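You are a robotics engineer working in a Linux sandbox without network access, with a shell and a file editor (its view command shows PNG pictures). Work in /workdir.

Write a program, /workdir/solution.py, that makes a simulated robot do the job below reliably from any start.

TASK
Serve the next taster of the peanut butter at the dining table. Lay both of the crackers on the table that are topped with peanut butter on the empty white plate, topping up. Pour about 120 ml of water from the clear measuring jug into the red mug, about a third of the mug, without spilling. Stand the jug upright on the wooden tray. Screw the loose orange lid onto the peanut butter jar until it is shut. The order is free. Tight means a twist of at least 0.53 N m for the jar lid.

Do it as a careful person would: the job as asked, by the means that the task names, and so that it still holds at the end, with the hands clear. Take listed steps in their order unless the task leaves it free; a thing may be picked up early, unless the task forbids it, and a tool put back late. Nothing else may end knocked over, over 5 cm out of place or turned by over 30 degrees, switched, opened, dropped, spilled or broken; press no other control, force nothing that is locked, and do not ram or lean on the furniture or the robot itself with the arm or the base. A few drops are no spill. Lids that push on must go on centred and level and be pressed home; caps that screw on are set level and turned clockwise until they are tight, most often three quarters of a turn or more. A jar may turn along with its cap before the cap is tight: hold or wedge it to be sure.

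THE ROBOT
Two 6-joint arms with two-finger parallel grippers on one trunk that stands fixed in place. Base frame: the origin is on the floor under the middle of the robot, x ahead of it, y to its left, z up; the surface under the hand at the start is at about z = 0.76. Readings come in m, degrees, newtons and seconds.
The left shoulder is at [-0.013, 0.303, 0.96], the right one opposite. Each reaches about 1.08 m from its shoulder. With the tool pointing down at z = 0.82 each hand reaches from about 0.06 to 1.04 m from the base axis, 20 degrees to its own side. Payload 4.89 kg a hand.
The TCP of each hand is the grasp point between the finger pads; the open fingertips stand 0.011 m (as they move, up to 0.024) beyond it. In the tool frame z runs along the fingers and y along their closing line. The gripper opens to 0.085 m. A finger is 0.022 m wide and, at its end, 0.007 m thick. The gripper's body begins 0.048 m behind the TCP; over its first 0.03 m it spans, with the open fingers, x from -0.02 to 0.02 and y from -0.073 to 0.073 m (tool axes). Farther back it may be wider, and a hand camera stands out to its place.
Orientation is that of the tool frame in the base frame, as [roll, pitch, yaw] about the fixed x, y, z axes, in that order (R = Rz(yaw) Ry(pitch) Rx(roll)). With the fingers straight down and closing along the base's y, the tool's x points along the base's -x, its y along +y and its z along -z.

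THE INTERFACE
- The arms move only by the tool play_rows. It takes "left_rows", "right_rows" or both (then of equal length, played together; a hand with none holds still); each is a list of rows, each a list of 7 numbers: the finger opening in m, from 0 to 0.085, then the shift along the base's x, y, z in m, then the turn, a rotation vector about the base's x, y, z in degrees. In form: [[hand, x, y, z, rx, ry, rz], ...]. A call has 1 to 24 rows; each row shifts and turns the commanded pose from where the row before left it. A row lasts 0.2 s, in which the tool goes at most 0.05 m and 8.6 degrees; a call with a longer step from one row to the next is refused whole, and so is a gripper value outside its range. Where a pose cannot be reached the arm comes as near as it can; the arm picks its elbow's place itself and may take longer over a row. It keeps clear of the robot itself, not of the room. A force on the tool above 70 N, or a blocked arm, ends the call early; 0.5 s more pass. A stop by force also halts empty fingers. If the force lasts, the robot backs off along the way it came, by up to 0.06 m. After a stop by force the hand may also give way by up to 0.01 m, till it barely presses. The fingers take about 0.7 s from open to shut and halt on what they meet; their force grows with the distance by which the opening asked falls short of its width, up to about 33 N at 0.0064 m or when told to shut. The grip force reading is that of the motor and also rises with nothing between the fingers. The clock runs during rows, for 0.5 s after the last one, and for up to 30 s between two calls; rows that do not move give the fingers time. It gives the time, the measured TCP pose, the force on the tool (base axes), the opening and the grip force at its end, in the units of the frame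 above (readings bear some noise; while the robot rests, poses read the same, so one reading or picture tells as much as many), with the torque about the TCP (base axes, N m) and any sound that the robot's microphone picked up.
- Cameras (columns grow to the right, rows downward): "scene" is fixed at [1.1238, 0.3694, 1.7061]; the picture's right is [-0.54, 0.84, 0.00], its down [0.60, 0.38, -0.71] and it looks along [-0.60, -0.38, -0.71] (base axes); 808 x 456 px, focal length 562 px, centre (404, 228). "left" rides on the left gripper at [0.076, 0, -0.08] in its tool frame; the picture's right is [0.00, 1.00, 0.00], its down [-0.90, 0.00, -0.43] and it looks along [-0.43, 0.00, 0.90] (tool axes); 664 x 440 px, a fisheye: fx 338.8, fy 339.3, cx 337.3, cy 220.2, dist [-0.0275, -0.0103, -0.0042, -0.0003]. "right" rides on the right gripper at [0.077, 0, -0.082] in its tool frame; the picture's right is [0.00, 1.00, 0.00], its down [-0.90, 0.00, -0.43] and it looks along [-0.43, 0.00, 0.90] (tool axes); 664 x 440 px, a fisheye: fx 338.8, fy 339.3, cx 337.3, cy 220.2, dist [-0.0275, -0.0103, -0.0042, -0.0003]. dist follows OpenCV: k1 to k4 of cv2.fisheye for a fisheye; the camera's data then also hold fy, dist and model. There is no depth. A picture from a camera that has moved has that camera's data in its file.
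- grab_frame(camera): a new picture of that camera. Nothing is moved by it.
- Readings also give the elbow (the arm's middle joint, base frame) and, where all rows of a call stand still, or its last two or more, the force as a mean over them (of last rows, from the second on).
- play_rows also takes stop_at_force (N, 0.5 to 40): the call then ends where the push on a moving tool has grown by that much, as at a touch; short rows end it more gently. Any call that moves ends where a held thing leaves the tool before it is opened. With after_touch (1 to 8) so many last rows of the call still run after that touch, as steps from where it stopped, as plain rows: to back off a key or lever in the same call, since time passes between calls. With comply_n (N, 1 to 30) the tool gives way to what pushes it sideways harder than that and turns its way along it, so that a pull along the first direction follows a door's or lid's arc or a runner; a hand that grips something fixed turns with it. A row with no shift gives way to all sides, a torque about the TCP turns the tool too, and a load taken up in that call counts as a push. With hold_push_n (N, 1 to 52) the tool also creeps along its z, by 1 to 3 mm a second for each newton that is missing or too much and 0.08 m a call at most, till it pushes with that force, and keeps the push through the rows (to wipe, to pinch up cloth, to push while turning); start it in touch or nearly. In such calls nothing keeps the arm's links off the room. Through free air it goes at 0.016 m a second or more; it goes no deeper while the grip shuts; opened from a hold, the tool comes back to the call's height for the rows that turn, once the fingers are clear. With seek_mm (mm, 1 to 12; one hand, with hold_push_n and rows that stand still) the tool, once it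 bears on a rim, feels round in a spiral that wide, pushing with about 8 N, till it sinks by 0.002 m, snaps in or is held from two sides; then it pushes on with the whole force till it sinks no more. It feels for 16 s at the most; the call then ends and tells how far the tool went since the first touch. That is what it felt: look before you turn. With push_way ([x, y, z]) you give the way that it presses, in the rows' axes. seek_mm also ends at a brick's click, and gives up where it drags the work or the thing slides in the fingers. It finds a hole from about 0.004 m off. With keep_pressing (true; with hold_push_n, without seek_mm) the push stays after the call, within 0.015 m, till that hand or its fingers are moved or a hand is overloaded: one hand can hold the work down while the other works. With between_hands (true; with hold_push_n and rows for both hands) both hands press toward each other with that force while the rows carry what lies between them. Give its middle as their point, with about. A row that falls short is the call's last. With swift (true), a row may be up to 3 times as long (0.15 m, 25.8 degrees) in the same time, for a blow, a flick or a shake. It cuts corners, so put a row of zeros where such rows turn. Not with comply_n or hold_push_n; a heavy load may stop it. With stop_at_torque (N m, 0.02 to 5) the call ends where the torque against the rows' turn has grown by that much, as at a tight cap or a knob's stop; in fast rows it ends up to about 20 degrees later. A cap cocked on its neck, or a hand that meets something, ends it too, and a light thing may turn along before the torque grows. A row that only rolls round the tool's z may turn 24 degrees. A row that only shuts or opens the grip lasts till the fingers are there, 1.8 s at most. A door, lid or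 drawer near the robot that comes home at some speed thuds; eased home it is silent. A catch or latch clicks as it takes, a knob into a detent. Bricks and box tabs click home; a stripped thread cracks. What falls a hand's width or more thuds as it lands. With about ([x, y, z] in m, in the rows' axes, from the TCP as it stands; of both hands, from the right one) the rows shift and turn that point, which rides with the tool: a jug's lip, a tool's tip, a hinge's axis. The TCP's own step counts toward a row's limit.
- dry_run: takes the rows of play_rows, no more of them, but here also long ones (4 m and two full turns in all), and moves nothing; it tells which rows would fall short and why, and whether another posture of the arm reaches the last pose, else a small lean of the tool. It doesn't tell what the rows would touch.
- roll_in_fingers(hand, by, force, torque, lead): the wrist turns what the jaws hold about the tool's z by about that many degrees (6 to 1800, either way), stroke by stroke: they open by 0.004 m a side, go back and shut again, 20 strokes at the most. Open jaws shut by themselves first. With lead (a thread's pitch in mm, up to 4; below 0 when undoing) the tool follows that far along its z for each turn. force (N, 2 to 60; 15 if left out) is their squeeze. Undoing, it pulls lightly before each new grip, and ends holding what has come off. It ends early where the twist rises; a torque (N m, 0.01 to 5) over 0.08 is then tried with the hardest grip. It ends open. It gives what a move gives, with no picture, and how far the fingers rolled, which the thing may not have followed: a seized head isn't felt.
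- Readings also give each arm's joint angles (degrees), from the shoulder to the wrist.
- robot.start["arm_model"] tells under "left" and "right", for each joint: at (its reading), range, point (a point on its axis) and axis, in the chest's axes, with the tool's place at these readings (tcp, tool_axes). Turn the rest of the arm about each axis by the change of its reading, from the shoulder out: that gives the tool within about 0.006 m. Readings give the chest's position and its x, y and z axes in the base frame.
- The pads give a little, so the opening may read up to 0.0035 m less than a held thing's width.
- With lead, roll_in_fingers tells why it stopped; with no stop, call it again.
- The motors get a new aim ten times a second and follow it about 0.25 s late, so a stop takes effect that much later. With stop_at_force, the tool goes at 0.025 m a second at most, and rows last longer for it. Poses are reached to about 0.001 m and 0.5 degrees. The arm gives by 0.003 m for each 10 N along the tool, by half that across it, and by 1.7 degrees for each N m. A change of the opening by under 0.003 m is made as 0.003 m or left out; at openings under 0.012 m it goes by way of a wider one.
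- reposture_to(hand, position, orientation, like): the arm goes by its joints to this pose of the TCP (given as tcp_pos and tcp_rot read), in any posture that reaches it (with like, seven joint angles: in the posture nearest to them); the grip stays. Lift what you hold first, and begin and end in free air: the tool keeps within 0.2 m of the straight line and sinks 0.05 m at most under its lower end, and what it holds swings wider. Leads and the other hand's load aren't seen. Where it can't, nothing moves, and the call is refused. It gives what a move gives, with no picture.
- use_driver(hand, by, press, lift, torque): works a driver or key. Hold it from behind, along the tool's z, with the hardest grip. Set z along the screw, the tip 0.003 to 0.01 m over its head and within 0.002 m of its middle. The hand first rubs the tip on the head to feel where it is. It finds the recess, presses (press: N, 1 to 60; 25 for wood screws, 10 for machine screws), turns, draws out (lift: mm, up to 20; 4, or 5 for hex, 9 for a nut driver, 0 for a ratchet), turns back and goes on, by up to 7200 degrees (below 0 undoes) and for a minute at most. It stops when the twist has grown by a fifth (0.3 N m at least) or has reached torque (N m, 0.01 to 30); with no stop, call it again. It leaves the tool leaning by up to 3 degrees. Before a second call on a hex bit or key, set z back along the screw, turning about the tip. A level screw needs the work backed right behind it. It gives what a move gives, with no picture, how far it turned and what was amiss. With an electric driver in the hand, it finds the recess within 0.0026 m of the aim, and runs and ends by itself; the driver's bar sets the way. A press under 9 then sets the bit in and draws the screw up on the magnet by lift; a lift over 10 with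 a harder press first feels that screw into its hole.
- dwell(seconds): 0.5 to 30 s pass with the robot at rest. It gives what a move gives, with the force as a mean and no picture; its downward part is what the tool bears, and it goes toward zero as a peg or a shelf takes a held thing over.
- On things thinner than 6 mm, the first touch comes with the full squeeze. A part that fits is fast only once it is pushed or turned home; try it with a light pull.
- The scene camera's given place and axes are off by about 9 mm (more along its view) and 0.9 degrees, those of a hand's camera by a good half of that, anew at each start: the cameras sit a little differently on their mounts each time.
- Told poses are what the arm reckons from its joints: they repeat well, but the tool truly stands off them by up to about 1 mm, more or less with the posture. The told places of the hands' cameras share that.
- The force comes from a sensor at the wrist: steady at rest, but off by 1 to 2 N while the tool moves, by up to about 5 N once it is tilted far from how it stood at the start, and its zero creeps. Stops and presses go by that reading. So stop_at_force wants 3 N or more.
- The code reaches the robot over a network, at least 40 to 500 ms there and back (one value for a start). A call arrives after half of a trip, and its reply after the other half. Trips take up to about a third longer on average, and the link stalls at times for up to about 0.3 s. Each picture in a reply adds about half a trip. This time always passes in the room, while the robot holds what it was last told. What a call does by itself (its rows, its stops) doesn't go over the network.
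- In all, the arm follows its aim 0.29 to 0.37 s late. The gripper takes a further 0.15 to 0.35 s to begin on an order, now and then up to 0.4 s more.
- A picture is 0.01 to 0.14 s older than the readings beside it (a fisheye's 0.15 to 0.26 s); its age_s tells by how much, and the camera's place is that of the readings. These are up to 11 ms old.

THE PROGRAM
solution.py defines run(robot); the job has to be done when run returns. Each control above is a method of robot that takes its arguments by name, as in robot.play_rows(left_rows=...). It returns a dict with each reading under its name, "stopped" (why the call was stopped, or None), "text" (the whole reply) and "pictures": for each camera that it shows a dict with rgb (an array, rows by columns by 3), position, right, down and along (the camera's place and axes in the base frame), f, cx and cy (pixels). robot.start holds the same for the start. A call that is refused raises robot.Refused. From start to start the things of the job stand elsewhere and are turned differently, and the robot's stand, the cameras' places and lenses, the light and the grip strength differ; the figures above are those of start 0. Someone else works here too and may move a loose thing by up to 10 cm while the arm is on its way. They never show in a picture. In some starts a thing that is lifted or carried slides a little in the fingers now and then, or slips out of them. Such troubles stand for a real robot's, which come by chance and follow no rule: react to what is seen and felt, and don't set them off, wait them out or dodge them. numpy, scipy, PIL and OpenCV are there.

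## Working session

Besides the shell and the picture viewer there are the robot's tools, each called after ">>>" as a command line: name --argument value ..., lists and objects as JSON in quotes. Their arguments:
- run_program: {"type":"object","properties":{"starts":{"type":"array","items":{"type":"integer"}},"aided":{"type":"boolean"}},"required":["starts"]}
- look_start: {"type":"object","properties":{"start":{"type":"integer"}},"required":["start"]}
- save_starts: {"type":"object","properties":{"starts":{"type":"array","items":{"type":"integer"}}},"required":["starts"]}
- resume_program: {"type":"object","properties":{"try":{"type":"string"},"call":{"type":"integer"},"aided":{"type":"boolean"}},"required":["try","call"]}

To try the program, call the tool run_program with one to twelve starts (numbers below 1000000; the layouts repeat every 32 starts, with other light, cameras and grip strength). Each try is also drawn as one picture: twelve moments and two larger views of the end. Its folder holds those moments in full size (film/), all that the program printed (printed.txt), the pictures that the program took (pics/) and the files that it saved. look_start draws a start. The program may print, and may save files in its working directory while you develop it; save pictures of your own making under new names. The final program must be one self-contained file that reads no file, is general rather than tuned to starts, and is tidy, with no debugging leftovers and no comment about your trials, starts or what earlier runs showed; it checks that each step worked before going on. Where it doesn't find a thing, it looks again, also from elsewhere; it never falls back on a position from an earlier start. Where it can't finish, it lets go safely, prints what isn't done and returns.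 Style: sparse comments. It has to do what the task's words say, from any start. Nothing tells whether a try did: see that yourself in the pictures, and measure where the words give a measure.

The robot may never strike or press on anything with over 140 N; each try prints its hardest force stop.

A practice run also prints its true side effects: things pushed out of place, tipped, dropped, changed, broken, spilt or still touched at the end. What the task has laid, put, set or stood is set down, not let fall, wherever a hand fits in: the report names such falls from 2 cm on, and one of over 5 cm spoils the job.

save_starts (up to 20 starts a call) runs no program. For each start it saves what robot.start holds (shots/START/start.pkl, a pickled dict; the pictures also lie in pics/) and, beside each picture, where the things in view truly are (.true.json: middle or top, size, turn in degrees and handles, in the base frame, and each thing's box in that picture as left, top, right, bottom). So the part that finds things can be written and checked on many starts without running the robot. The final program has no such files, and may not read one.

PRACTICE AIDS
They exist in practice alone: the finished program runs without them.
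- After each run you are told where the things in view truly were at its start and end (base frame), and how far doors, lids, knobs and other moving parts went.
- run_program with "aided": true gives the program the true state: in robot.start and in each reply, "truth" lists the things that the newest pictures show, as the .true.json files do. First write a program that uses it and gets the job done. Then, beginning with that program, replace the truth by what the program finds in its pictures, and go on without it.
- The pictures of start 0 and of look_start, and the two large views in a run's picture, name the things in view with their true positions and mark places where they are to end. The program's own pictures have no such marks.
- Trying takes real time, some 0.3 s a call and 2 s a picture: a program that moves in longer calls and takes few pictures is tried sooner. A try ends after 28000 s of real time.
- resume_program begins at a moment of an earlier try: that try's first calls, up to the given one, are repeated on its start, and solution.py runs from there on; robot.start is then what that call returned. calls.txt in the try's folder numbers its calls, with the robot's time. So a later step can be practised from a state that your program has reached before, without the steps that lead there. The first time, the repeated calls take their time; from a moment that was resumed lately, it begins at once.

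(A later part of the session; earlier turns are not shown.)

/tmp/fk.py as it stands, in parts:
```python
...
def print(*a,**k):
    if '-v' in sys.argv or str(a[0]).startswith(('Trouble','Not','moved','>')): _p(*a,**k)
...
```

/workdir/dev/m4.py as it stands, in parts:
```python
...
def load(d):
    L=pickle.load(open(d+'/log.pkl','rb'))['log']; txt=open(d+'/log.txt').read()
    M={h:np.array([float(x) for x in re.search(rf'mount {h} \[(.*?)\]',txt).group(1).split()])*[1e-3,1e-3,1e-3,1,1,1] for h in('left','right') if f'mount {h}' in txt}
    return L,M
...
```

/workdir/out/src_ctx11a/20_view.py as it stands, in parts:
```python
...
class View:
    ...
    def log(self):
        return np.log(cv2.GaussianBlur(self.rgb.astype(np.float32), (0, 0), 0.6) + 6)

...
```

View /workdir/runs/035_start3022/film.png

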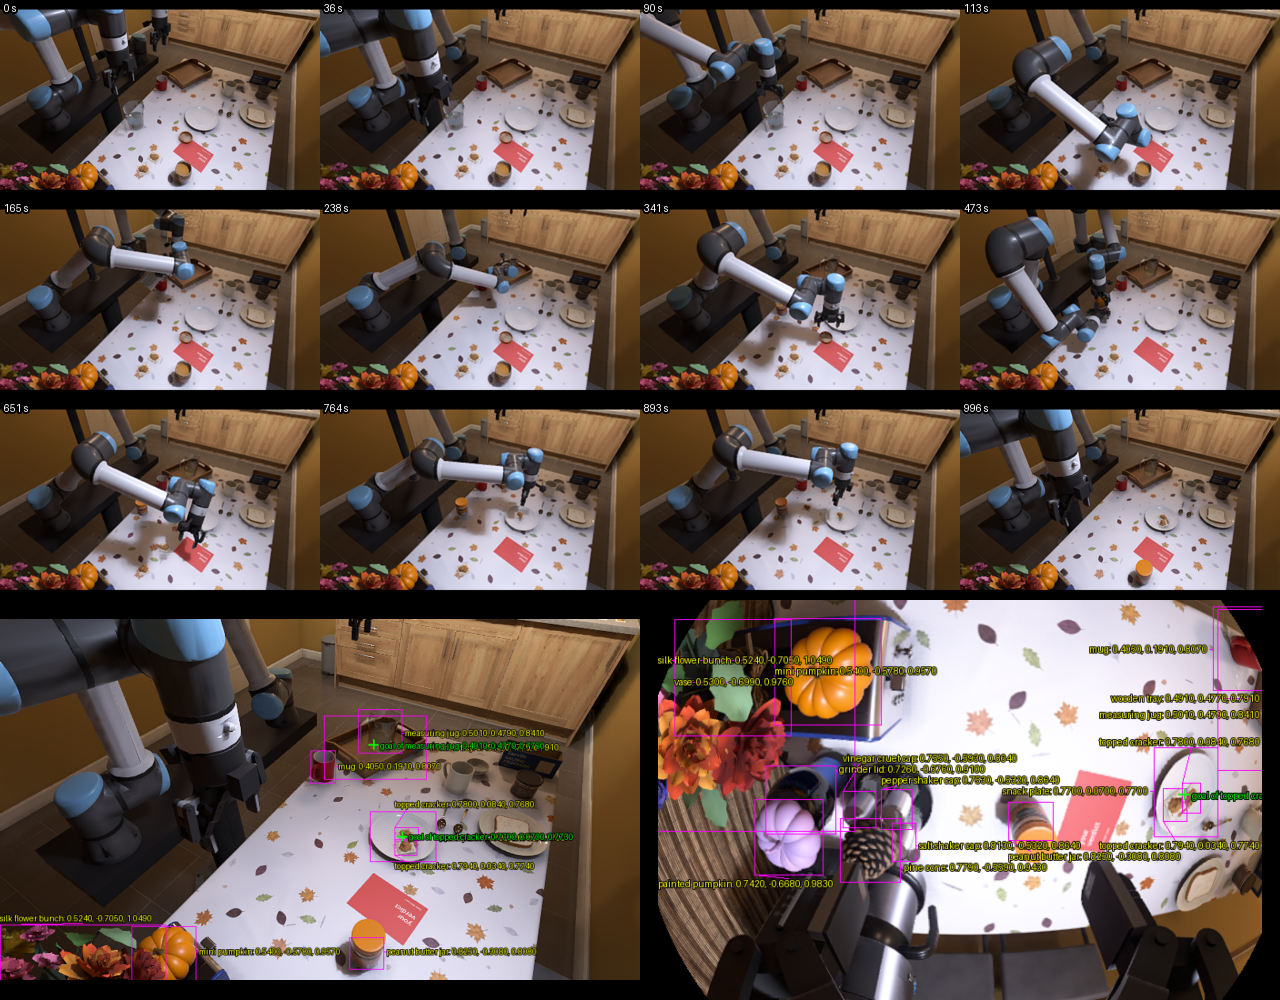

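```bash
cd /workdir && cat dev/m4.py | head -40; cat > dev/t1.py <<'EOF'
# t1.py run a b name : truth of a thing through calls a..b
import sys,pickle,numpy as np
L=pickle.load(open(f'runs/{sys.argv[1]}/log.pkl','rb'))['log']; a,b=int(sys.argv[2]),int(sys.argv[3]); nm=sys.argv[4]; side=sys.argv[5] if len(sys.argv)>5 else 'right'
for e in L:
    if a<=e['n']<=b:
        s=e['state']; T=[(t['centre'],t['yaw'],t.get('tilt')) for t in e['truth'] or [] if t['name']==nm]
        if e['call']!='dwell': print(e['n'],e['call'][:4],'/'.join(e['stack'][-4:-1] if e['call']!='grab_frame' else e['stack'][-3:]),np.round(s[side+'_tcp_pos'],3),np.round(s[side+'_tcp_rot']).astype(int),s[side+'_grip_width'],s[side+'_grasp_force'],(s.get('stopped') or '')[:25] if e['call']!='grab_frame' else '',T if T else '')
EOF
python3 dev/t1.py 035_start3022 316 358 'topped cracker' | cut -c1-200
```

```text
exec(open('/workdir/dev/data.py').read())
import re
def load(d):
    L=pickle.load(open(d+'/log.pkl','rb'))['log']; txt=open(d+'/log.txt').read()
    M={h:np.array([float(x) for x in re.search(rf'mount {h} \[(.*?)\]',txt).group(1).split()])*[1e-3,1e-3,1e-3,1,1,1] for h in('left','right') if f'mount {h}' in txt}
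    return L,M
def view(e,M):
    p=dict(e['pic']); p['rgb']=cv2.imdecode(p['png'],1); return View(p,M[e['opt']['camera']])
def toolof(e,h='right'):
    st=e['state']; return Pose(np.array(st[h+'_tcp_pos']),Rotation.from_euler('xyz',st[h+'_tcp_rot'],degrees=True).as_matrix())
if __name__=='__main__' and 'm4' in sys.argv[0]:
  zs=np.arange(-.006,.034,.002); ims=[]
  for d in sorted(glob.glob('runs/023_start*')):
    L,M=load(d); k=0
    for e in L:
        if 'pic' in e and 'check_hold' in e['stack'] and 'seize' in e['stack']:
            t=[t for t in e['truth'] if t['name']=='peanut butter jar']; 
            if not t or k>2: continue
            k+=1; t=t[0]; v=view(e,M); tool=toolof(e); shut='return_jar' in e['stack']; yaw=swing_and_yaw(tool.rotation)[1]
            lev=.085 if shut else .066; slide=tool.position[2]-lev-(t['centre'][2]-.048)
            o=Outline(circle(.0361,.102,100),circle(.0361,.084,100)) if shut else Outline(circle(.0317,.095,100),circle(.0313,.084,100),circle(.0348,.073,100))
            S=np.array([max(o.match([v],tool.position-(lev+z)*UP+dx*heading(yaw),turn(yaw*UP)) for dx in np.arange(-.004,.0041,.001)) for z in zs])
            print(d[-7:],e['n'],shut,'slide',round(slide*1e3),'best',round(zs[S.argmax()]*1e3),' '.join(f'{int(s*100):2d}' for s in S),'F',e['state']['right_force'][2])
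            if k==1 or shut: ims.append(lab(v.rgb[150:,180:500,::-1],d[-7:]))
  sheet(ims,6)
316 play enter/move/sweep [ 0.658 -0.293  0.781] [-180    0   91] 0.0722 0.1  [([0.648, -0.373, 0.762], -130.0, 0), ([0.658, -0.293, 0.762], 1.0, 0)]
317 play g/seize/grip [ 0.658 -0.293  0.781] [-180    0   91] 0.053 10.5  [([0.648, -0.373, 0.762], -130.0, 0), ([0.659, -0.293, 0.762], 2.0, 0)]
318 play seize/move/sweep [ 0.658 -0.292  0.789] [-180    0   91] 0.053 10.5  [([0.648, -0.373, 0.762], -130.0, 0), ([0.658, -0.292, 0.77], 1.0, 0)]
319 play go/move/sweep [ 0.694 -0.177  0.788] [-180    0  103] 0.0495 0.1 stopped in row 6 (right h [([0.648, -0.373, 0.762], -130.0, 0), ([0.69, -0.205, 0.762], -28.0, 0)]
320 play withdraw/release/grip [ 0.694 -0.177  0.788] [-180    0  103] 0.0663 0.1  [([0.648, -0.373, 0.762], -130.0, 0), ([0.683, -0.205, 0.762], -22.0, 0)]
321 play withdraw/move/sweep [ 0.694 -0.177  0.819] [-180    0  103] 0.0663 0.0  [([0.648, -0.373, 0.762], -130.0, 0), ([0.672, -0.199, 0.779], -19.0, 40)]
322 play withdraw/move/sweep [ 0.694 -0.177  0.929] [-180    0  103] 0.0663 0.2  [([0.648, -0.373, 0.762], -130.0, 0), ([0.661, -0.195, 0.882], 45.0, 67)]
323 play go/move/sweep [ 0.694 -0.177  0.958] [180   0 180] 0.0663 0.0  [([0.648, -0.373, 0.762], -130.0, 0), ([0.7, -0.211, 0.902], 30.0, 65)]
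325 grab examine/looks/look [ 0.694 -0.177  0.958] [180   0 180] 0.0663 0.0  [([0.648, -0.373, 0.762], -130.0, 0), ([0.706, -0.212, 0.895], 32.0, 58)]
326 play go/move/sweep [ 0.635 -0.241  0.911] [-180    0  -80] 0.0663 0.0  [([0.648, -0.373, 0.762], -130.0, 0), ([0.677, -0.218, 0.762], 25.0, 0)]
328 grab examine/looks/look [ 0.635 -0.241  0.911] [-180    0  -80] 0.0663 0.0  [([0.648, -0.373, 0.762], -130.0, 0), ([0.677, -0.218, 0.762], 25.0, 0)]
329 play go/move/sweep [ 0.636 -0.241  0.909] [ 180    0 -170] 0.0663 0.0  [([0.648, -0.373, 0.762], -130.0, 0), ([0.677, -0.218, 0.762], 25.0, 0)]
331 grab examine/looks/look [ 0.636 -0.241  0.909] [ 180    0 -170] 0.0663 0.0  [([0.648, -0.373, 0.762], -130.0, 0), ([0.677, -0.218, 0.762], 25.0, 0)]
332 play go/move/sweep [ 0.636 -0.241  0.91 ] [180   0 100] 0.0663 0.1  [([0.648, -0.373, 0.762], -130.0, 0), ([0.677, -0.218, 0.762], 25.0, 0)]
334 grab examine/looks/look [ 0.636 -0.241  0.91 ] [180   0 100] 0.0663 0.0  [([0.648, -0.373, 0.762], -130.0, 0), ([0.677, -0.218, 0.762], 25.0, 0)]
335 play go/move/sweep [ 0.715 -0.245  0.91 ] [ 180    0 -170] 0.0663 0.2  [([0.648, -0.373, 0.762], -130.0, 0), ([0.677, -0.218, 0.762], 25.0, 0)]
336 play go/move/sweep [ 0.794 -0.248  0.91 ] [180   0 -80] 0.0663 0.1  [([0.648, -0.373, 0.762], -130.0, 0), ([0.677, -0.218, 0.762], 25.0, 0)]
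338 grab examine/looks/look [ 0.794 -0.248  0.91 ] [180   0 -80] 0.0663 0.1  [([0.648, -0.373, 0.762], -130.0, 0), ([0.677, -0.218, 0.762], 25.0, 0)]
339 play go/move/sweep [ 0.794 -0.248  0.91 ] [-180    0 -170] 0.0663 0.1  [([0.648, -0.373, 0.762], -130.0, 0), ([0.677, -0.218, 0.762], 25.0, 0)]
341 grab examine/looks/look [ 0.794 -0.248  0.91 ] [-180    0 -170] 0.0663 0.0  [([0.648, -0.373, 0.762], -130.0, 0), ([0.677, -0.218, 0.762], 25.0, 0)]
342 play go/move/sweep [ 0.794 -0.248  0.91 ] [180   0 100] 0.0663 0.0  [([0.648, -0.373, 0.762], -130.0, 0), ([0.677, -0.218, 0.762], 25.0, 0)]
344 grab examine/looks/look [ 0.794 -0.248  0.91 ] [180   0 100] 0.0663 0.0  [([0.648, -0.373, 0.762], -130.0, 0), ([0.677, -0.218, 0.762], 25.0, 0)]
345 play go/move/sweep [ 0.794 -0.248  0.91 ] [-180    0   10] 0.0663 0.0  [([0.648, -0.373, 0.762], -130.0, 0), ([0.677, -0.218, 0.762], 25.0, 0)]
347 grab examine/looks/look [ 0.794 -0.248  0.91 ] [-180    0   10] 0.0663 0.1  [([0.648, -0.373, 0.762], -130.0, 0), ([0.677, -0.218, 0.762], 25.0, 0)]
348 play go/move/sweep [ 0.768 -0.114  0.935] [180   0  95] 0.0663 0.1  [([0.648, -0.373, 0.762], -130.0, 0), ([0.677, -0.218, 0.762], 25.0, 0)]
349 play go/move/sweep [0.741 0.018 0.96 ] [ 180    0 -180] 0.0663 0.1  [([0.648, -0.373, 0.762], -130.0, 0), ([0.677, -0.218, 0.762], 25.0, 0)]
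351 grab settle/confirm/look [0.741 0.018 0.96 ] [ 180    0 -180] 0.0663 0.2  [([0.648, -0.373, 0.762], -130.0, 0), ([0.677, -0.218, 0.762], 25.0, 0)]
352 play go/move/sweep [ 0.786 -0.194  0.878] [-175  -28 -101] 0.0663 0.0  [([0.648, -0.373, 0.762], -130.0, 0), ([0.677, -0.218, 0.762], 25.0, 0)]
353 play g/seize/grip [ 0.786 -0.194  0.878] [-175  -29 -101] 0.0605 0.0  [([0.648, -0.373, 0.762], -130.0, 0), ([0.677, -0.218, 0.762], 25.0, 0)]
354 play approach/move/sweep [ 0.786 -0.238  0.797] [-175  -29 -101] 0.0605 0.0  [([0.648, -0.373, 0.762], -130.0, 0), ([0.677, -0.218, 0.762], 25.0, 0)]
355 play enter/g/feel [ 0.786 -0.244  0.785] [-175  -29 -101] 0.0605 0.1  [([0.648, -0.373, 0.762], -130.0, 0), ([0.677, -0.218, 0.762], 25.0, 0)]
356 play enter/move/sweep [ 0.785 -0.244  0.787] [-175  -28 -100] 0.0605 0.1  [([0.648, -0.373, 0.762], -130.0, 0), ([0.677, -0.218, 0.762], 25.0, 0)]
357 play g/seize/grip [ 0.785 -0.244  0.787] [-175  -28 -100] 0.0503 0.0  [([0.648, -0.373, 0.762], -130.0, 0), ([0.677, -0.218, 0.762], 25.0, 0)]
358 play withdraw/release/grip [ 0.785 -0.244  0.787] [-175  -28 -100] 0.0675 0.0  [([0.648, -0.373, 0.762], -130.0, 0), ([0.677, -0.218, 0.762], 25.0, 0)]
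```

```bash
cd /workdir && python3 dev/t1.py 035_start3022 384 496 'topped cracker' | cut -c1-220 | grep -v 'looks/go\|go/move'
```

```text
384 play g/seize/grip [ 0.677 -0.219  0.78 ] [ 180    0 -154] 0.0526 7.1  [([0.648, -0.373, 0.762], -130.0, 0), ([0.677, -0.218, 0.762], 26.0, 0)]
385 play seize/move/sweep [ 0.677 -0.219  0.789] [ 180    0 -154] 0.0526 7.2  [([0.648, -0.373, 0.762], -130.0, 0), ([0.678, -0.218, 0.771], 26.0, 1)]
389 play withdraw/release/grip [0.756 0.101 0.808] [180   0 -65] 0.0675 0.1  [([0.648, -0.373, 0.762], -130.0, 0), ([0.754, 0.092, 0.768], 113.0, 0)]
390 play withdraw/move/sweep [0.756 0.101 0.838] [180   0 -65] 0.0675 0.1  [([0.648, -0.373, 0.762], -130.0, 0), ([0.754, 0.092, 0.768], 113.0, 0)]
391 play withdraw/move/sweep [0.756 0.101 0.948] [180   0 -65] 0.0675 0.0  [([0.648, -0.373, 0.762], -130.0, 0), ([0.754, 0.092, 0.768], 113.0, 0)]
394 grab examine/looks/look [0.756 0.1   0.96 ] [180   0 180] 0.0675 0.0  [([0.648, -0.373, 0.762], -130.0, 0), ([0.754, 0.092, 0.768], 113.0, 0)]
397 grab examine/looks/look [0.756 0.09  0.91 ] [180   0 -80] 0.0675 0.0  [([0.648, -0.373, 0.762], -130.0, 0), ([0.754, 0.092, 0.768], 113.0, 0)]
400 grab examine/looks/look [0.756 0.09  0.91 ] [-180    0 -170] 0.0675 0.1  [([0.648, -0.373, 0.762], -130.0, 0), ([0.754, 0.092, 0.768], 113.0, 0)]
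403 grab examine/looks/look [0.756 0.09  0.91 ] [180   0 100] 0.0675 0.0  [([0.648, -0.373, 0.762], -130.0, 0), ([0.754, 0.092, 0.768], 113.0, 0)]
407 grab examine/looks/look [0.756 0.09  0.91 ] [180   0  10] 0.0675 0.0  [([0.648, -0.373, 0.762], -130.0, 0), ([0.754, 0.092, 0.768], 113.0, 0)]
411 grab settle/confirm/look [0.742 0.018 0.96 ] [-180    0  180] 0.0675 0.0  [([0.648, -0.373, 0.762], -130.0, 0), ([0.754, 0.092, 0.768], 113.0, 0)]
414 grab settle/confirm/look [ 0.62  -0.351  0.878] [180  20 141] 0.0675 0.0  [([0.648, -0.373, 0.762], -130.0, 0), ([0.754, 0.092, 0.768], 113.0, 0)]
416 play g/seize/grip [ 0.621 -0.35   0.877] [-180   20  140] 0.0725 0.0  [([0.648, -0.373, 0.762], -130.0, 0), ([0.754, 0.092, 0.768], 113.0, 0)]
417 play approach/move/sweep [ 0.647 -0.373  0.791] [180  20 140] 0.0725 0.1  [([0.648, -0.373, 0.762], -130.0, 0), ([0.754, 0.092, 0.768], 113.0, 0)]
418 play enter/g/feel [ 0.647 -0.373  0.778] [-180   20  140] 0.0729 0.0 stopped in row 6 (right h [([0.648, -0.373, 0.762], -130.0, 0), ([0.754, 0.092, 0.768], 113.0, 0)]
419 play enter/move/sweep [ 0.648 -0.372  0.784] [180  20 140] 0.0725 0.2  [([0.648, -0.373, 0.762], -130.0, 0), ([0.754, 0.092, 0.768], 113.0, 0)]
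420 play g/seize/grip [ 0.648 -0.372  0.784] [180  20 140] 0.0526 6.8  [([0.648, -0.373, 0.762], -130.0, 1), ([0.754, 0.092, 0.768], 113.0, 0)]
421 play seize/move/sweep [ 0.647 -0.372  0.791] [-180   20  140] 0.0526 7.0  [([0.648, -0.373, 0.77], -130.0, 1), ([0.754, 0.092, 0.768], 113.0, 0)]
426 grab settle/confirm/look [0.797 0.035 0.811] [180  20 127] 0.0526 7.2  [([0.797, 0.034, 0.79], -143.0, 0), ([0.754, 0.092, 0.768], 113.0, 0)]
429 grab search/looks/look [0.722 0.034 1.05 ] [-180    0  127] 0.0526 7.0  [([0.718, 0.04, 1.03], -143.0, 20), ([0.754, 0.092, 0.768], 113.0, 0)]
432 grab settle/confirm/look [0.796 0.034 0.811] [-180   20  126] 0.0526 7.0  [([0.796, 0.034, 0.789], -144.0, 4), ([0.754, 0.092, 0.768], 113.0, 0)]
435 grab search/looks/look [0.722 0.035 1.05 ] [-180    0  126] 0.0526 7.0  [([0.717, 0.041, 1.029], -144.0, 24), ([0.754, 0.092, 0.768], 113.0, 0)]
438 grab settle/confirm/look [0.796 0.034 0.811] [180  20 126] 0.0526 7.3  [([0.796, 0.034, 0.789], -144.0, 4), ([0.754, 0.092, 0.768], 113.0, 0)]
441 grab search/looks/look [0.721 0.034 1.05 ] [180   0 126] 0.0526 7.0  [([0.716, 0.041, 1.028], -144.0, 32), ([0.754, 0.092, 0.768], 113.0, 0)]
444 grab settle/confirm/look [0.796 0.034 0.811] [-180   20  126] 0.0526 6.7  [([0.796, 0.034, 0.788], -144.0, 12), ([0.754, 0.092, 0.768], 113.0, 0)]
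447 grab search/looks/look [0.722 0.034 1.05 ] [180   0 126] 0.0526 7.0  [([0.717, 0.04, 1.028], -143.0, 32), ([0.754, 0.092, 0.768], 113.0, 0)]
449 play set_down/g/feel [0.54  0.051 0.784] [180  20  96] 0.0526 7.7 stopped in row 8 (right h [([0.54, 0.05, 0.762], -173.0, 0), ([0.754, 0.092, 0.768], 113.0, 0)]
450 play leave/release/grip [0.54  0.051 0.784] [180  20  96] 0.0644 0.2  [([0.54, 0.05, 0.762], -173.0, 0), ([0.754, 0.092, 0.768], 113.0, 0)]
451 play leave/move/sweep [0.535 0.085 0.878] [180  20  96] 0.0644 0.1  [([0.54, 0.05, 0.762], -173.0, 0), ([0.754, 0.092, 0.768], 113.0, 0)]
454 grab examine/looks/look [0.54 0.05 0.96] [-180    0  180] 0.0644 0.0  [([0.54, 0.05, 0.762], -173.0, 0), ([0.754, 0.092, 0.768], 113.0, 0)]
457 grab examine/looks/look [0.54  0.05  0.911] [180   0 -80] 0.0644 0.0  [([0.54, 0.05, 0.762], -173.0, 0), ([0.754, 0.092, 0.768], 113.0, 0)]
460 grab examine/looks/look [0.54  0.05  0.911] [-180    0 -170] 0.0644 0.0  [([0.54, 0.05, 0.762], -173.0, 0), ([0.754, 0.092, 0.768], 113.0, 0)]
463 grab examine/looks/look [0.54 0.05 0.91] [180   0 100] 0.0644 0.1  [([0.54, 0.05, 0.762], -173.0, 0), ([0.754, 0.092, 0.768], 113.0, 0)]
467 grab examine/looks/look [0.54 0.05 0.91] [180   0  10] 0.0644 0.1  [([0.54, 0.05, 0.762], -173.0, 0), ([0.754, 0.092, 0.768], 113.0, 0)]
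471 grab settle/confirm/look [0.742 0.019 0.96 ] [-180    0 -180] 0.0644 0.1  [([0.54, 0.05, 0.762], -173.0, 0), ([0.754, 0.092, 0.768], 113.0, 0)]
474 grab settle/confirm/look [0.539 0.052 0.879] [-179    1 -174] 0.0644 0.1  [([0.54, 0.05, 0.762], -173.0, 0), ([0.754, 0.092, 0.768], 113.0, 0)]
476 play g/seize/grip [0.54 0.05 0.88] [ 180    0 -174] 0.0725 0.1  [([0.54, 0.05, 0.762], -173.0, 0), ([0.754, 0.092, 0.768], 113.0, 0)]
477 play approach/move/sweep [0.54  0.05  0.788] [-180    0 -174] 0.0725 0.1  [([0.54, 0.05, 0.762], -173.0, 0), ([0.754, 0.092, 0.768], 113.0, 0)]
478 play enter/g/feel [0.54  0.05  0.775] [-180    0 -174] 0.0725 0.5 stopped in row 6 (right h [([0.54, 0.05, 0.762], -173.0, 0), ([0.754, 0.092, 0.768], 113.0, 0)]
479 play enter/move/sweep [0.54 0.05 0.78] [ 180    0 -174] 0.0725 0.2  [([0.54, 0.05, 0.762], -173.0, 0), ([0.754, 0.092, 0.768], 113.0, 0)]
480 play g/seize/grip [0.54 0.05 0.78] [ 180    0 -174] 0.053 9.8  [([0.54, 0.05, 0.762], -174.0, 0), ([0.754, 0.092, 0.768], 113.0, 0)]
481 play seize/move/sweep [0.541 0.049 0.788] [ 180    0 -174] 0.053 10.0  [([0.541, 0.05, 0.77], -173.0, 0), ([0.754, 0.092, 0.768], 113.0, 0)]
486 grab settle/confirm/look [0.796 0.033 0.809] [180   0 125] 0.053 10.6  [([0.796, 0.033, 0.791], 125.0, 0), ([0.782, 0.079, 0.768], 142.0, 0)]
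488 play set_down/g/feel [0.795 0.033 0.791] [180   0 125] 0.053 9.9 stopped in row 7 (right h [([0.795, 0.033, 0.774], 125.0, 0), ([0.782, 0.082, 0.768], 142.0, 0)]
489 play leave/release/grip [0.795 0.033 0.791] [-180    0  125] 0.0644 0.0  [([0.795, 0.034, 0.774], 123.0, 3), ([0.78, 0.084, 0.768], 143.0, 0)]
490 play leave/move/sweep [0.795 0.033 0.891] [-180    0  125] 0.0644 0.0  [([0.794, 0.034, 0.774], 124.0, 9), ([0.78, 0.084, 0.768], 144.0, 0)]
492 grab do/lay/look [0.795 0.033 0.891] [-180    0  125] 0.0644 0.0  [([0.794, 0.034, 0.774], 124.0, 9), ([0.78, 0.084, 0.768], 144.0, 0)]
495 grab settle/confirm/look [0.741 0.018 0.96 ] [ 180    0 -180] 0.0644 0.1  [([0.794, 0.034, 0.774], 124.0, 9), ([0.78, 0.084, 0.768], 144.0, 0)]
```

```bash
cd /workdir && python3 dev/t1.py 035_start3022 481 488 'topped cracker' | cut -c1-220;  python3 dev/t1.py 035_start3022 481 486 'peanut butter dollop' | cut -c1-220 | tail -3; python3 dev/t1.py 035_start3022 318 326 'peanut butter dollop' | cut -c1-220; python3 - <<'EOF'
import pickle,cv2,numpy as np
L=pickle.load(open('runs/035_start3022/log.pkl','rb'))['log']
ims=[cv2.imdecode(e['pic']['png'],1)[:,:,::-1] for e in L if e['n'] in(325,426,486,492)]
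cv2.imwrite('out/a.png',np.vstack([np.hstack(ims[:2]),np.hstack(ims[2:])]))
print([t for e in L if e['n']==486 for t in e['truth'] if 'dollop' in t['name']])
EOF
```

```text
481 play seize/move/sweep [0.541 0.049 0.788] [ 180    0 -174] 0.053 10.0  [([0.541, 0.05, 0.77], -173.0, 0), ([0.754, 0.092, 0.768], 113.0, 0)]
482 play go/move/sweep [0.622 0.056 0.788] [-180    0  125] 0.053 9.5  [([0.622, 0.056, 0.77], 126.0, 1), ([0.754, 0.092, 0.768], 113.0, 0)]
483 play go/move/sweep [0.621 0.056 0.809] [-180    0  125] 0.053 10.1  [([0.621, 0.057, 0.791], 126.0, 1), ([0.754, 0.092, 0.768], 113.0, 0)]
484 play go/move/sweep [0.796 0.033 0.809] [180   0 125] 0.053 9.8  [([0.796, 0.033, 0.791], 125.0, 0), ([0.782, 0.079, 0.768], 142.0, 0)]
486 grab settle/confirm/look [0.796 0.033 0.809] [180   0 125] 0.053 10.6  [([0.796, 0.033, 0.791], 125.0, 0), ([0.782, 0.079, 0.768], 142.0, 0)]
487 play go/move/sweep [0.795 0.033 0.803] [180   0 125] 0.053 10.7  [([0.795, 0.033, 0.785], 125.0, 0), ([0.782, 0.079, 0.768], 142.0, 0)]
488 play set_down/g/feel [0.795 0.033 0.791] [180   0 125] 0.053 9.9 stopped in row 7 (right h [([0.795, 0.033, 0.774], 125.0, 0), ([0.782, 0.082, 0.768], 142.0, 0)]
[{'name': 'peanut butter dollop', 'centre': [0.795, 0.034, 0.798], 'corners': [[0.786, 0.017, 0.797], [0.811, 0.028, 0.799], [0.796, 0.053, 0.798], [0.784, 0.049, 0.797]], 'top_z': 0.806}, {'name': 'peanut butter dollop', 'centre': [0.784, 0.078, 0.775], 'corners': [[0.82, 0.058, 0.79], [0.82, 0.058, 0.79], [0.779, 0.095, 0.775], [0.764, 0.075, 0.774]], 'top_z': 0.79}]Traceback (most recent call last):
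  File "/workdir/dev/t1.py", line 6, in <module>
    s=e['state']; T=[(t['centre'],t['yaw'],t.get('tilt')) for t in e['truth'] or [] if t['name']==nm]
                                  ~^^^^^^^
KeyError: 'yaw'
Traceback (most recent call last):
  File "/workdir/dev/t1.py", line 6, in <module>
    s=e['state']; T=[(t['centre'],t['yaw'],t.get('tilt')) for t in e['truth'] or [] if t['name']==nm]
                                  ~^^^^^^^
KeyError: 'yaw'
```

View /workdir/out/a.png

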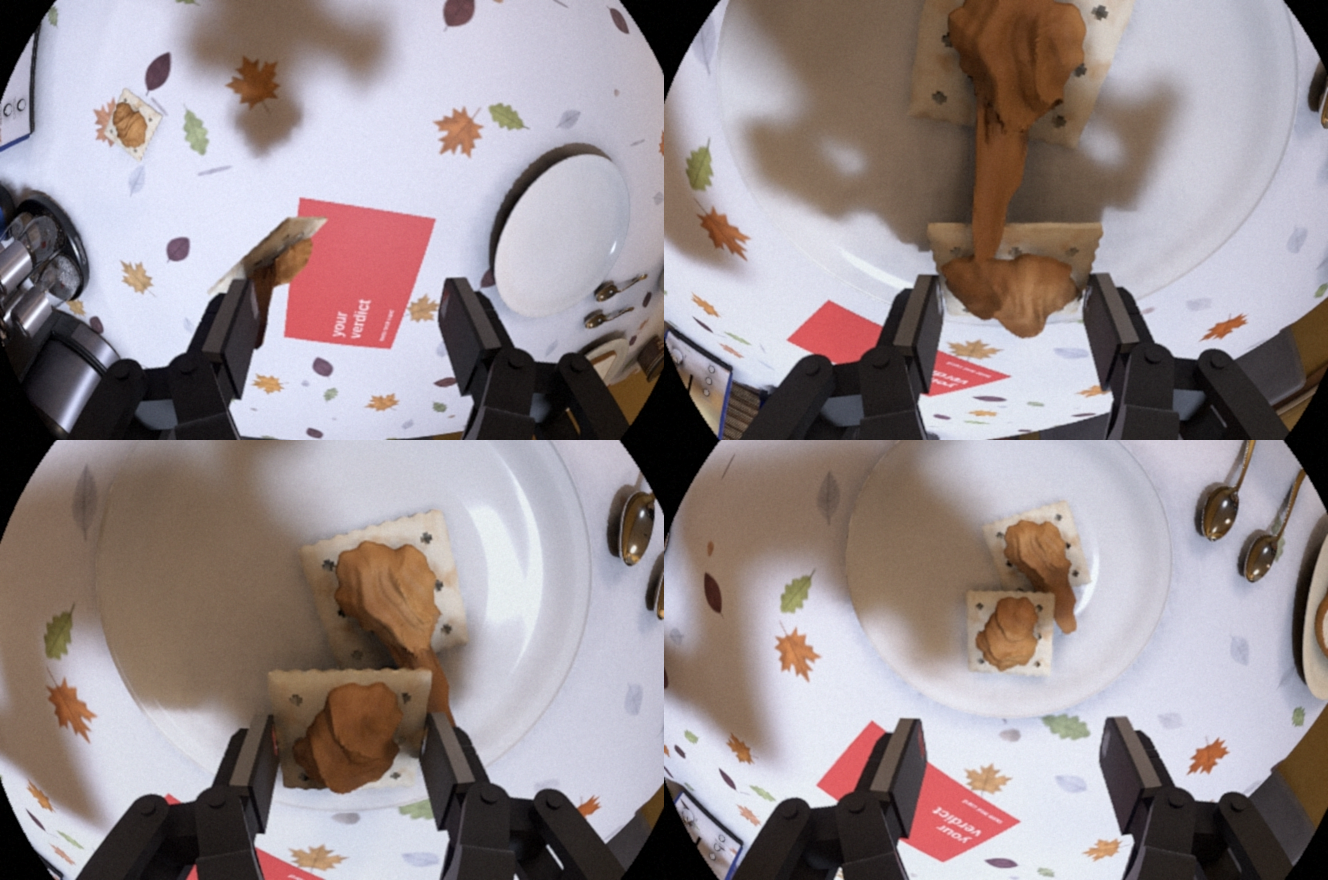

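```bash
cd /workdir && cat > dev/s1.py <<'EOF'
# all cracker slips: height, direction of travel in the tool frame, how it landed, dollop size
import sys,glob,pickle,numpy as np
for d in sorted(sum((glob.glob(f'runs/{r}_start*') for r in sys.argv[1:]),[])):
    try: L=pickle.load(open(d+'/log.pkl','rb'))['log']
    except Exception: continue
    for i,e in enumerate(L):
        s=e['state']
        if e['call']=='play_rows' and 'left the tool' in (s.get('stopped') or '') and 'lay' in e['stack']:
            p=np.array(s['right_tcp_pos']); b=L[i-1]['state']; p0=np.array(b['right_tcp_pos']); yaw=s['right_tcp_rot'][2]
            near=lambda e,nm,p:min([t for t in e['truth'] or [] if t['name']==nm],key=lambda t:np.hypot(*(np.array(t['centre'])-p)[:2]),default=None)
            c=near(e,'topped cracker',p); later=[x for x in L[i+4:i+12] if x['truth']][-1]; c2=near(later,'topped cracker',p); dl=near(later,'peanut butter dollop',p)
            size=dl and round(1e3*max(np.hypot(*(np.array(k)-c2['centre'])[:2]) for k in dl['corners']))
            way=np.degrees(np.arctan2(*(p-p0)[1::-1]))
            print(d[5:],e['n'],e['stack'][-5:-3],'h',round((p[2]-.7806)*1e3),'gone',round(np.linalg.norm(p-p0)*1e3),'way-yaw',round((way-yaw+90)%180-90),'off',((np.array(c['centre'])-p)[:2]*1e3).round(),'dyaw',round((c['yaw']-yaw+45)%90-45),'tilt',c['tilt'],'| later',((np.array(c2['centre'])-c['centre'])*1e3).round(),c2['tilt'],'dollop r',size,dl and round((dl['top_z']-c2['centre'][2]+.002)*1e3))
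EOF
python3 dev/s1.py 023 024 025 026 027 028 029 030 031 033 035 2>&1 | cut -c1-200
```

```text
023_start0 196 ['settle', 'go'] h 40 gone 259 way-yaw 27 off [-22. -35.] dyaw -8 tilt 0 | later [0. 0. 0.] 0 dollop r 350 10
023_start24 214 ['settle', 'go'] h 39 gone 331 way-yaw 86 off [-18. -59.] dyaw -15 tilt 21 | later [0. 0. 0.] 21 dollop r 19 17
023_start5 182 ['settle', 'go'] h 40 gone 396 way-yaw 59 off [ -7. -64.] dyaw -3 tilt 26 | later [0. 0. 0.] 26 dollop r 21 16
026_start3 317 ['looks', 'go'] h 149 gone 124 way-yaw -77 off [11.  6.] dyaw 4 tilt 0 | later [0. 0. 0.] 0 dollop r 21 15
029_start18 355 ['lay', 'go'] h 8 gone 238 way-yaw 13 off [-12. -35.] dyaw -11 tilt 0 | later [0. 0. 0.] 0 dollop r 20 16
029_start22 351 ['lay', 'go'] h 8 gone 91 way-yaw 46 off [ -3. -17.] dyaw -4 tilt 0 | later [0. 0. 0.] 0 dollop r 21 15
029_start22 384 ['lay', 'go'] h 8 gone 174 way-yaw -16 off [ 1. -4.] dyaw 0 tilt 0 | later [0. 0. 0.] 0 dollop r 21 15
029_start22 413 ['settle', 'go'] h 28 gone 20 way-yaw 59 off [ 0. -2.] dyaw 1 tilt 0 | later [0. 0. 0.] 0 dollop r 21 15
029_start22 443 ['settle', 'go'] h 28 gone 180 way-yaw -13 off [-10. -45.] dyaw -1 tilt 0 | later [0. 0. 0.] 0 dollop r 20 15
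031_start26 294 ['lay', 'go'] h 8 gone 38 way-yaw -21 off [-8. -7.] dyaw -15 tilt 0 | later [0. 0. 0.] 0 dollop r 21 15
031_start26 347 ['lay', 'go'] h 8 gone 115 way-yaw -28 off [  0. -31.] dyaw -39 tilt 0 | later [0. 0. 0.] 0 dollop r 20 16
031_start26 380 ['lay', 'go'] h 8 gone 132 way-yaw 1 off [ 15. -65.] dyaw -5 tilt 0 | later [0. 0. 0.] 0 dollop r 20 16
031_start28 322 ['lay', 'go'] h 8 gone 61 way-yaw 20 off [ -5. -17.] dyaw -9 tilt 0 | later [ 2. -1.  0.] 0 dollop r 20 16
031_start28 379 ['lay', 'go'] h 8 gone 120 way-yaw -22 off [ -8. -59.] dyaw 12 tilt 1 | later [0. 0. 0.] 1 dollop r 21 15
033_start100000 311 ['lay', 'go'] h 8 gone 37 way-yaw 34 off [-4. -9.] dyaw -12 tilt 0 | later [0. 0. 0.] 0 dollop r 20 15
033_start100000 346 ['settle', 'go'] h 29 gone 174 way-yaw -17 off [-35. -70.] dyaw 0 tilt 13 | later [0. 0. 0.] 13 dollop r 21 15
033_start38411 318 ['lay', 'go'] h 7 gone 212 way-yaw -10 off [ -7. -63.] dyaw 10 tilt 0 | later [0. 0. 0.] 0 dollop r 20 16
033_start400003 287 ['lay', 'go'] h 8 gone 51 way-yaw 83 off [-2. -9.] dyaw -6 tilt 0 | later [0. 0. 0.] 0 dollop r 20 16
033_start400003 345 ['lay', 'go'] h 8 gone 94 way-yaw -15 off [-14. -63.] dyaw 6 tilt 0 | later [0. 0. 0.] 0 dollop r 20 15
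033_start800007 332 ['lay', 'go'] h 8 gone 52 way-yaw 80 off [ 0. -9.] dyaw -4 tilt 0 | later [0. 0. 0.] 0 dollop r 20 16
033_start800007 364 ['g', 'seize'] h 8 gone 7 way-yaw -47 off [-0. -1.] dyaw 0 tilt 0 | later [0. 0. 0.] 0 dollop r 20 16
035_start12024 299 ['lay', 'go'] h 8 gone 205 way-yaw 15 off [ 1. -7.] dyaw -2 tilt 1 | later [0. 0. 0.] 1 dollop r 20 17
035_start12024 333 ['settle', 'go'] h 28 gone 78 way-yaw 14 off [ -3. -50.] dyaw 2 tilt 0 | later [0. 0. 0.] 0 dollop r 20 16
035_start12024 367 ['settle', 'go'] h 29 gone 136 way-yaw 13 off [ -5. -48.] dyaw 3 tilt 7 | later [0. 0. 0.] 7 dollop r 20 17
035_start3022 319 ['lay', 'go'] h 8 gone 120 way-yaw -30 off [ -4. -28.] dyaw -41 tilt 0 | later [-13. -13.   0.] 0 dollop r 39 28
035_start3022 388 ['settle', 'go'] h 27 gone 179 way-yaw -35 off [-2. -9.] dyaw -2 tilt 0 | later [0. 0. 0.] 0 dollop r 39 27
035_start4015 325 ['lay', 'go'] h 8 gone 118 way-yaw 12 off [ -6. -20.] dyaw -11 tilt 1 | later [0. 0. 0.] 1 dollop r 21 17
035_start6001 296 ['settle', 'go'] h 28 gone 184 way-yaw -12 off [-0. -9.] dyaw 1 tilt 0 | later [0. 0. 0.] 0 dollop r 20 15
035_start9012 317 ['lay', 'go'] h 8 gone 75 way-yaw -18 off [ -7. -60.] dyaw 4 tilt 0 | later [0. 0. 0.] 0 dollop r 20 16
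```

```bash
cd /workdir && grep -h " study " runs/0{26,27,28,29,30,31,33,35}_*/log.txt | awk '{r="";for(i=1;i<=NF;i++)if($i=="rating")r=$(i+1); printf "%s:%s%s ", $4, r, ($NF=="[]"?"(none)":"")}'; echo; echo; sed -n '/gauge/,/served lid/p' runs/035_start8019/log.txt | grep -v ' level ' | cut -c1-170
```

```text
True:0.6 True:0.68 True:0.77 True:0.74 True:0.72 True:0.68 True:0.74 True:0.77 True:0.83 True:0.86 True:0.76 True:0.77 True:0.76 True:0.7 True:0.81 True:0.68 True:0.71 True:0.56 True:0.61 True:0.48 True:0.68 True:0.66 True:0.62 False:0.22(none) True:0.31(none) True:0.6 True:0.45 True:0.69 True:0.76 True:0.57 True:0.78 

  56  123.2 gauge jug 406.1395 err [ 0.5 -0.6] 0.7
  60  133.8 update jug [ 0.2587 -0.1893] off 0.0022 rating 0.33 err [1.7 1.2] -0.5
  71  162.2 took jug right yaw -87 lean 70 w 0.0096 h 0.1335
  74  166.6 update red mug [0.3303 0.0137] off None rating 0.84 err [-1.3 -0.3] 
  77  172.4 update red mug [0.331 0.012] off 0.0018 rating 0.71 err [-0.6 -2. ] 
  80  177.6 update red mug [0.331 0.012] off None rating 0.71 err [-0.6 -2. ] 
  83  183.2 update red mug [0.3306 0.0118] off 0.0004 rating 0.7 err [-1.  -2.3] 
  86  188.5 update red mug [0.3306 0.0118] off None rating 0.7 err [-1.  -2.3] 
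  89  194.1 update red mug [0.331 0.012] off 0.0004 rating 0.71 err [-0.6 -2. ] 
  92  199.4 update red mug [0.331 0.012] off None rating 0.71 err [-0.6 -2. ] 
  95  205.2 update red mug [0.3314 0.0117] off 0.0005 rating 0.7 err [-0.2 -2.3] 
  95  205.2 Trouble: the red mug could not be pinned down
 100  218.7 feel jug True h 0.1035 foot -0.0023
 108  237.6 update jug [ 0.2995 -0.2273] off 0.0026 rating 0.32 err [2.5 0.5] -6.9
 118  263.5 took jug right yaw -93 lean 70 w 0.0108 h 0.1342
 121  267.9 update red mug [0.3328 0.0131] off 0.002 rating 0.66 err [ 1.3 -0.9] 
 126  282.5 update red mug [0.3312 0.015 ] off 0.0025 rating 0.73 err [-0.4  1. ] 
 134  293.8 hold jug right [ -1.4  -0.  -12.1] [ 5.1  0.2 -1.9]
 187  361.7 served 113 az 105
 190  367.3 update tray [0.4109 0.4236] off 0.0009 rating 0.72 err [-0.1 -0.4] 0.3
 197  384.9 hold jug right [-3.5 -0.  -5.4] [ 1.9 -6.6  0.2]
 199  394.2 feel jug True h 0.1137 foot 0.0096
 209  414.9 update jar [ 0.7822 -0.3122] off 0.0028 rating 0.6 err [ 0.2 -0.2] 
 215  431.2 took jar right yaw 90 lean 0 w 0.0708 h 0.0906
 217  435.4 feel jar True h 0.0921 foot 0.0311
 219  440.4 Trouble: the jar slid down in the fingers
 224  447.6 update jar [ 0.7709 -0.3332] off 0.0053 rating 0.69 err [ 1.9 -2.2] 
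 227  452.1 update jar [ 0.7687 -0.3326] off 0.0023 rating 0.66 err [-0.3 -1.6] 
 233  467.4 took jar right yaw 90 lean 0 w 0.0701 h 0.0913
 239  510.9 feel jar True h 0.0612 foot 0.0002
 244  519.8 update lid [ 0.5984 -0.256 ] off 0.001 rating 0.74 err [0.4 0. ] 
 250  535.4 took lid right yaw 90 lean 0 w 0.0732 h 0.0494
 268  583.0 update jar [ 0.4202 -0.1479] off 0.0021 rating 0.46 err [0.2 0.1] 
 274  595.8 update jar [ 0.4208 -0.1474] off 0.0008 rating 0.72 err [-0.2  0.6] 
 276  597.8 hold lid left [-1.3  0.   0.7] [-0.   1.3 -0. ]
 279  606.0 feel lid True h 0.0971 foot 0.0779
 280  608.2 Trouble: the lid does not sit on the neck
 290  642.2 feel lid True h 0.0165 foot -0.0027
 297  658.3 update lid [ 0.3431 -0.2685] off 0.003 rating 0.65 err [4.1 1.5] 
 301  669.2 update lid [ 0.3409 -0.2682] off 0.0022 rating 0.75 err [1.9 1.8] 
 307  685.0 took lid left yaw 119 lean 0 w 0.0727 h 0.0502
 313  698.9 update jar [ 0.4205 -0.1478] off 0.0004 rating 0.48 err [-0.5  0.2] 
 319  711.6 update jar [ 0.421  -0.1471] off 0.0008 rating 0.73 err [-0.   0.9] 
 321  713.5 hold lid left [-0.7  0.   0.3] [ 0.  -1.5  0. ]
 324  721.2 feel lid True h 0.1028 foot 0.083
 330  738.0 stroke False turned 72 moment 0.08 h 0.1003
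 336  755.6 stroke False turned 144 moment 0.07 h 0.0988
 342  773.3 stroke False turned 216 moment 0.04 h 0.0997
 401  856.7 stroke True turned 274 moment 1.0 h 0.0996
 402  858.7 served lid turned 274
```

```bash
cd /workdir && python3 dev/t1.py 035_start12024 52 82 'measuring jug' | cut -c1-200; grep -n "^ *67 \|^67" runs/035_start12024/calls.txt | cut -c1-400
```

```text
53 grab gauge/looks/look [ 0.62  -0.42   1.201] [-180    0  180] 0.0852 0.2  [([0.299, -0.372, 0.832], -43.0, 0)]
54 play go/move/sweep [ 0.62  -0.42   1.201] [-180    0  180] 0.0852 0.1  [([0.299, -0.372, 0.832], -43.0, 0)]
56 grab gauge/looks/look [ 0.62  -0.42   1.201] [-180    0  180] 0.0852 0.0  [([0.299, -0.372, 0.832], -43.0, 0)]
57 play go/move/sweep [ 0.62  -0.42   1.201] [-180    0  180] 0.0852 0.0  [([0.299, -0.372, 0.832], -43.0, 0)]
59 grab settle/confirm/look [ 0.62  -0.42   1.201] [-180    0  180] 0.0852 0.0  [([0.299, -0.372, 0.832], -43.0, 0)]
60 play go/move/sweep [ 0.62  -0.42   1.201] [-180    0  180] 0.0852 0.2  [([0.299, -0.372, 0.832], -43.0, 0)]
61 play go/move/sweep [ 0.407 -0.371  0.893] [ 179  -70 -132] 0.0852 0.0  [([0.299, -0.372, 0.832], -43.0, 0)]
63 grab do/take_jug/look [ 0.407 -0.371  0.893] [ 179  -70 -132] 0.0852 0.1  [([0.299, -0.372, 0.832], -43.0, 0)]
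64 play g/seize/grip [ 0.407 -0.371  0.893] [ 179  -70 -132] 0.032 0.0  [([0.299, -0.372, 0.832], -43.0, 0)]
65 play approach/move/sweep [ 0.365 -0.417  0.87 ] [-180  -70 -133] 0.032 0.1  [([0.297, -0.373, 0.833], -44.0, 0)]
66 play seize/enter/grip [ 0.365 -0.417  0.87 ] [-180  -70 -133] 0.018 0.0  [([0.297, -0.373, 0.832], -44.0, 0)]
67 play approach/move/sweep [ 0.356 -0.426  0.866] [ 180  -70 -132] 0.018 0.1 stopped in row 5 (right h [([0.294, -0.374, 0.832], -45.0, 0)]
68 play withdraw/release/grip [ 0.356 -0.426  0.866] [ 180  -70 -132] 0.0208 0.0  [([0.294, -0.374, 0.832], -45.0, 0)]
69 play withdraw/move/sweep [ 0.395 -0.385  0.887] [-180  -70 -132] 0.0208 0.0  [([0.294, -0.374, 0.832], -45.0, 0)]
70 play withdraw/move/sweep [ 0.394 -0.385  0.96 ] [-180  -70 -132] 0.0208 0.0  [([0.294, -0.374, 0.832], -45.0, 0)]
71 play go/move/sweep [ 0.621 -0.42   1.2  ] [-180    0 -180] 0.0208 0.2  [([0.294, -0.374, 0.832], -45.0, 0)]
72 play go/move/sweep [ 0.62 -0.42  1.2 ] [-180    0 -180] 0.0208 0.0  [([0.294, -0.374, 0.832], -45.0, 0)]
74 grab settle/confirm/look [ 0.621 -0.42   1.2  ] [-180    0 -180] 0.0208 0.0  [([0.294, -0.374, 0.832], -45.0, 0)]
75 play go/move/sweep [ 0.621 -0.42   1.2  ] [-180    0 -180] 0.0208 0.1  [([0.294, -0.374, 0.832], -45.0, 0)]
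76 play go/move/sweep [ 0.403 -0.377  0.892] [-179  -70 -135] 0.0208 0.1  [([0.294, -0.374, 0.832], -45.0, 0)]
78 grab do/take_jug/look [ 0.404 -0.377  0.892] [-179  -70 -135] 0.0208 0.0  [([0.294, -0.374, 0.832], -45.0, 0)]
79 play g/seize/grip [ 0.404 -0.377  0.892] [-179  -70 -135] 0.032 0.1  [([0.294, -0.374, 0.832], -45.0, 0)]
80 play approach/move/sweep [ 0.358 -0.422  0.87 ] [ 179  -70 -134] 0.0316 0.1  [([0.292, -0.374, 0.832], -46.0, 0)]
81 play seize/enter/grip [ 0.358 -0.422  0.87 ] [ 179  -70 -134] 0.0176 0.1  [([0.292, -0.374, 0.832], -46.0, 0)]
82 play approach/move/sweep [ 0.346 -0.434  0.864] [-180  -70 -134] 0.0176 0.2  [([0.288, -0.375, 0.832], -47.0, 0)]
67:67 149.8 s play_rows
```

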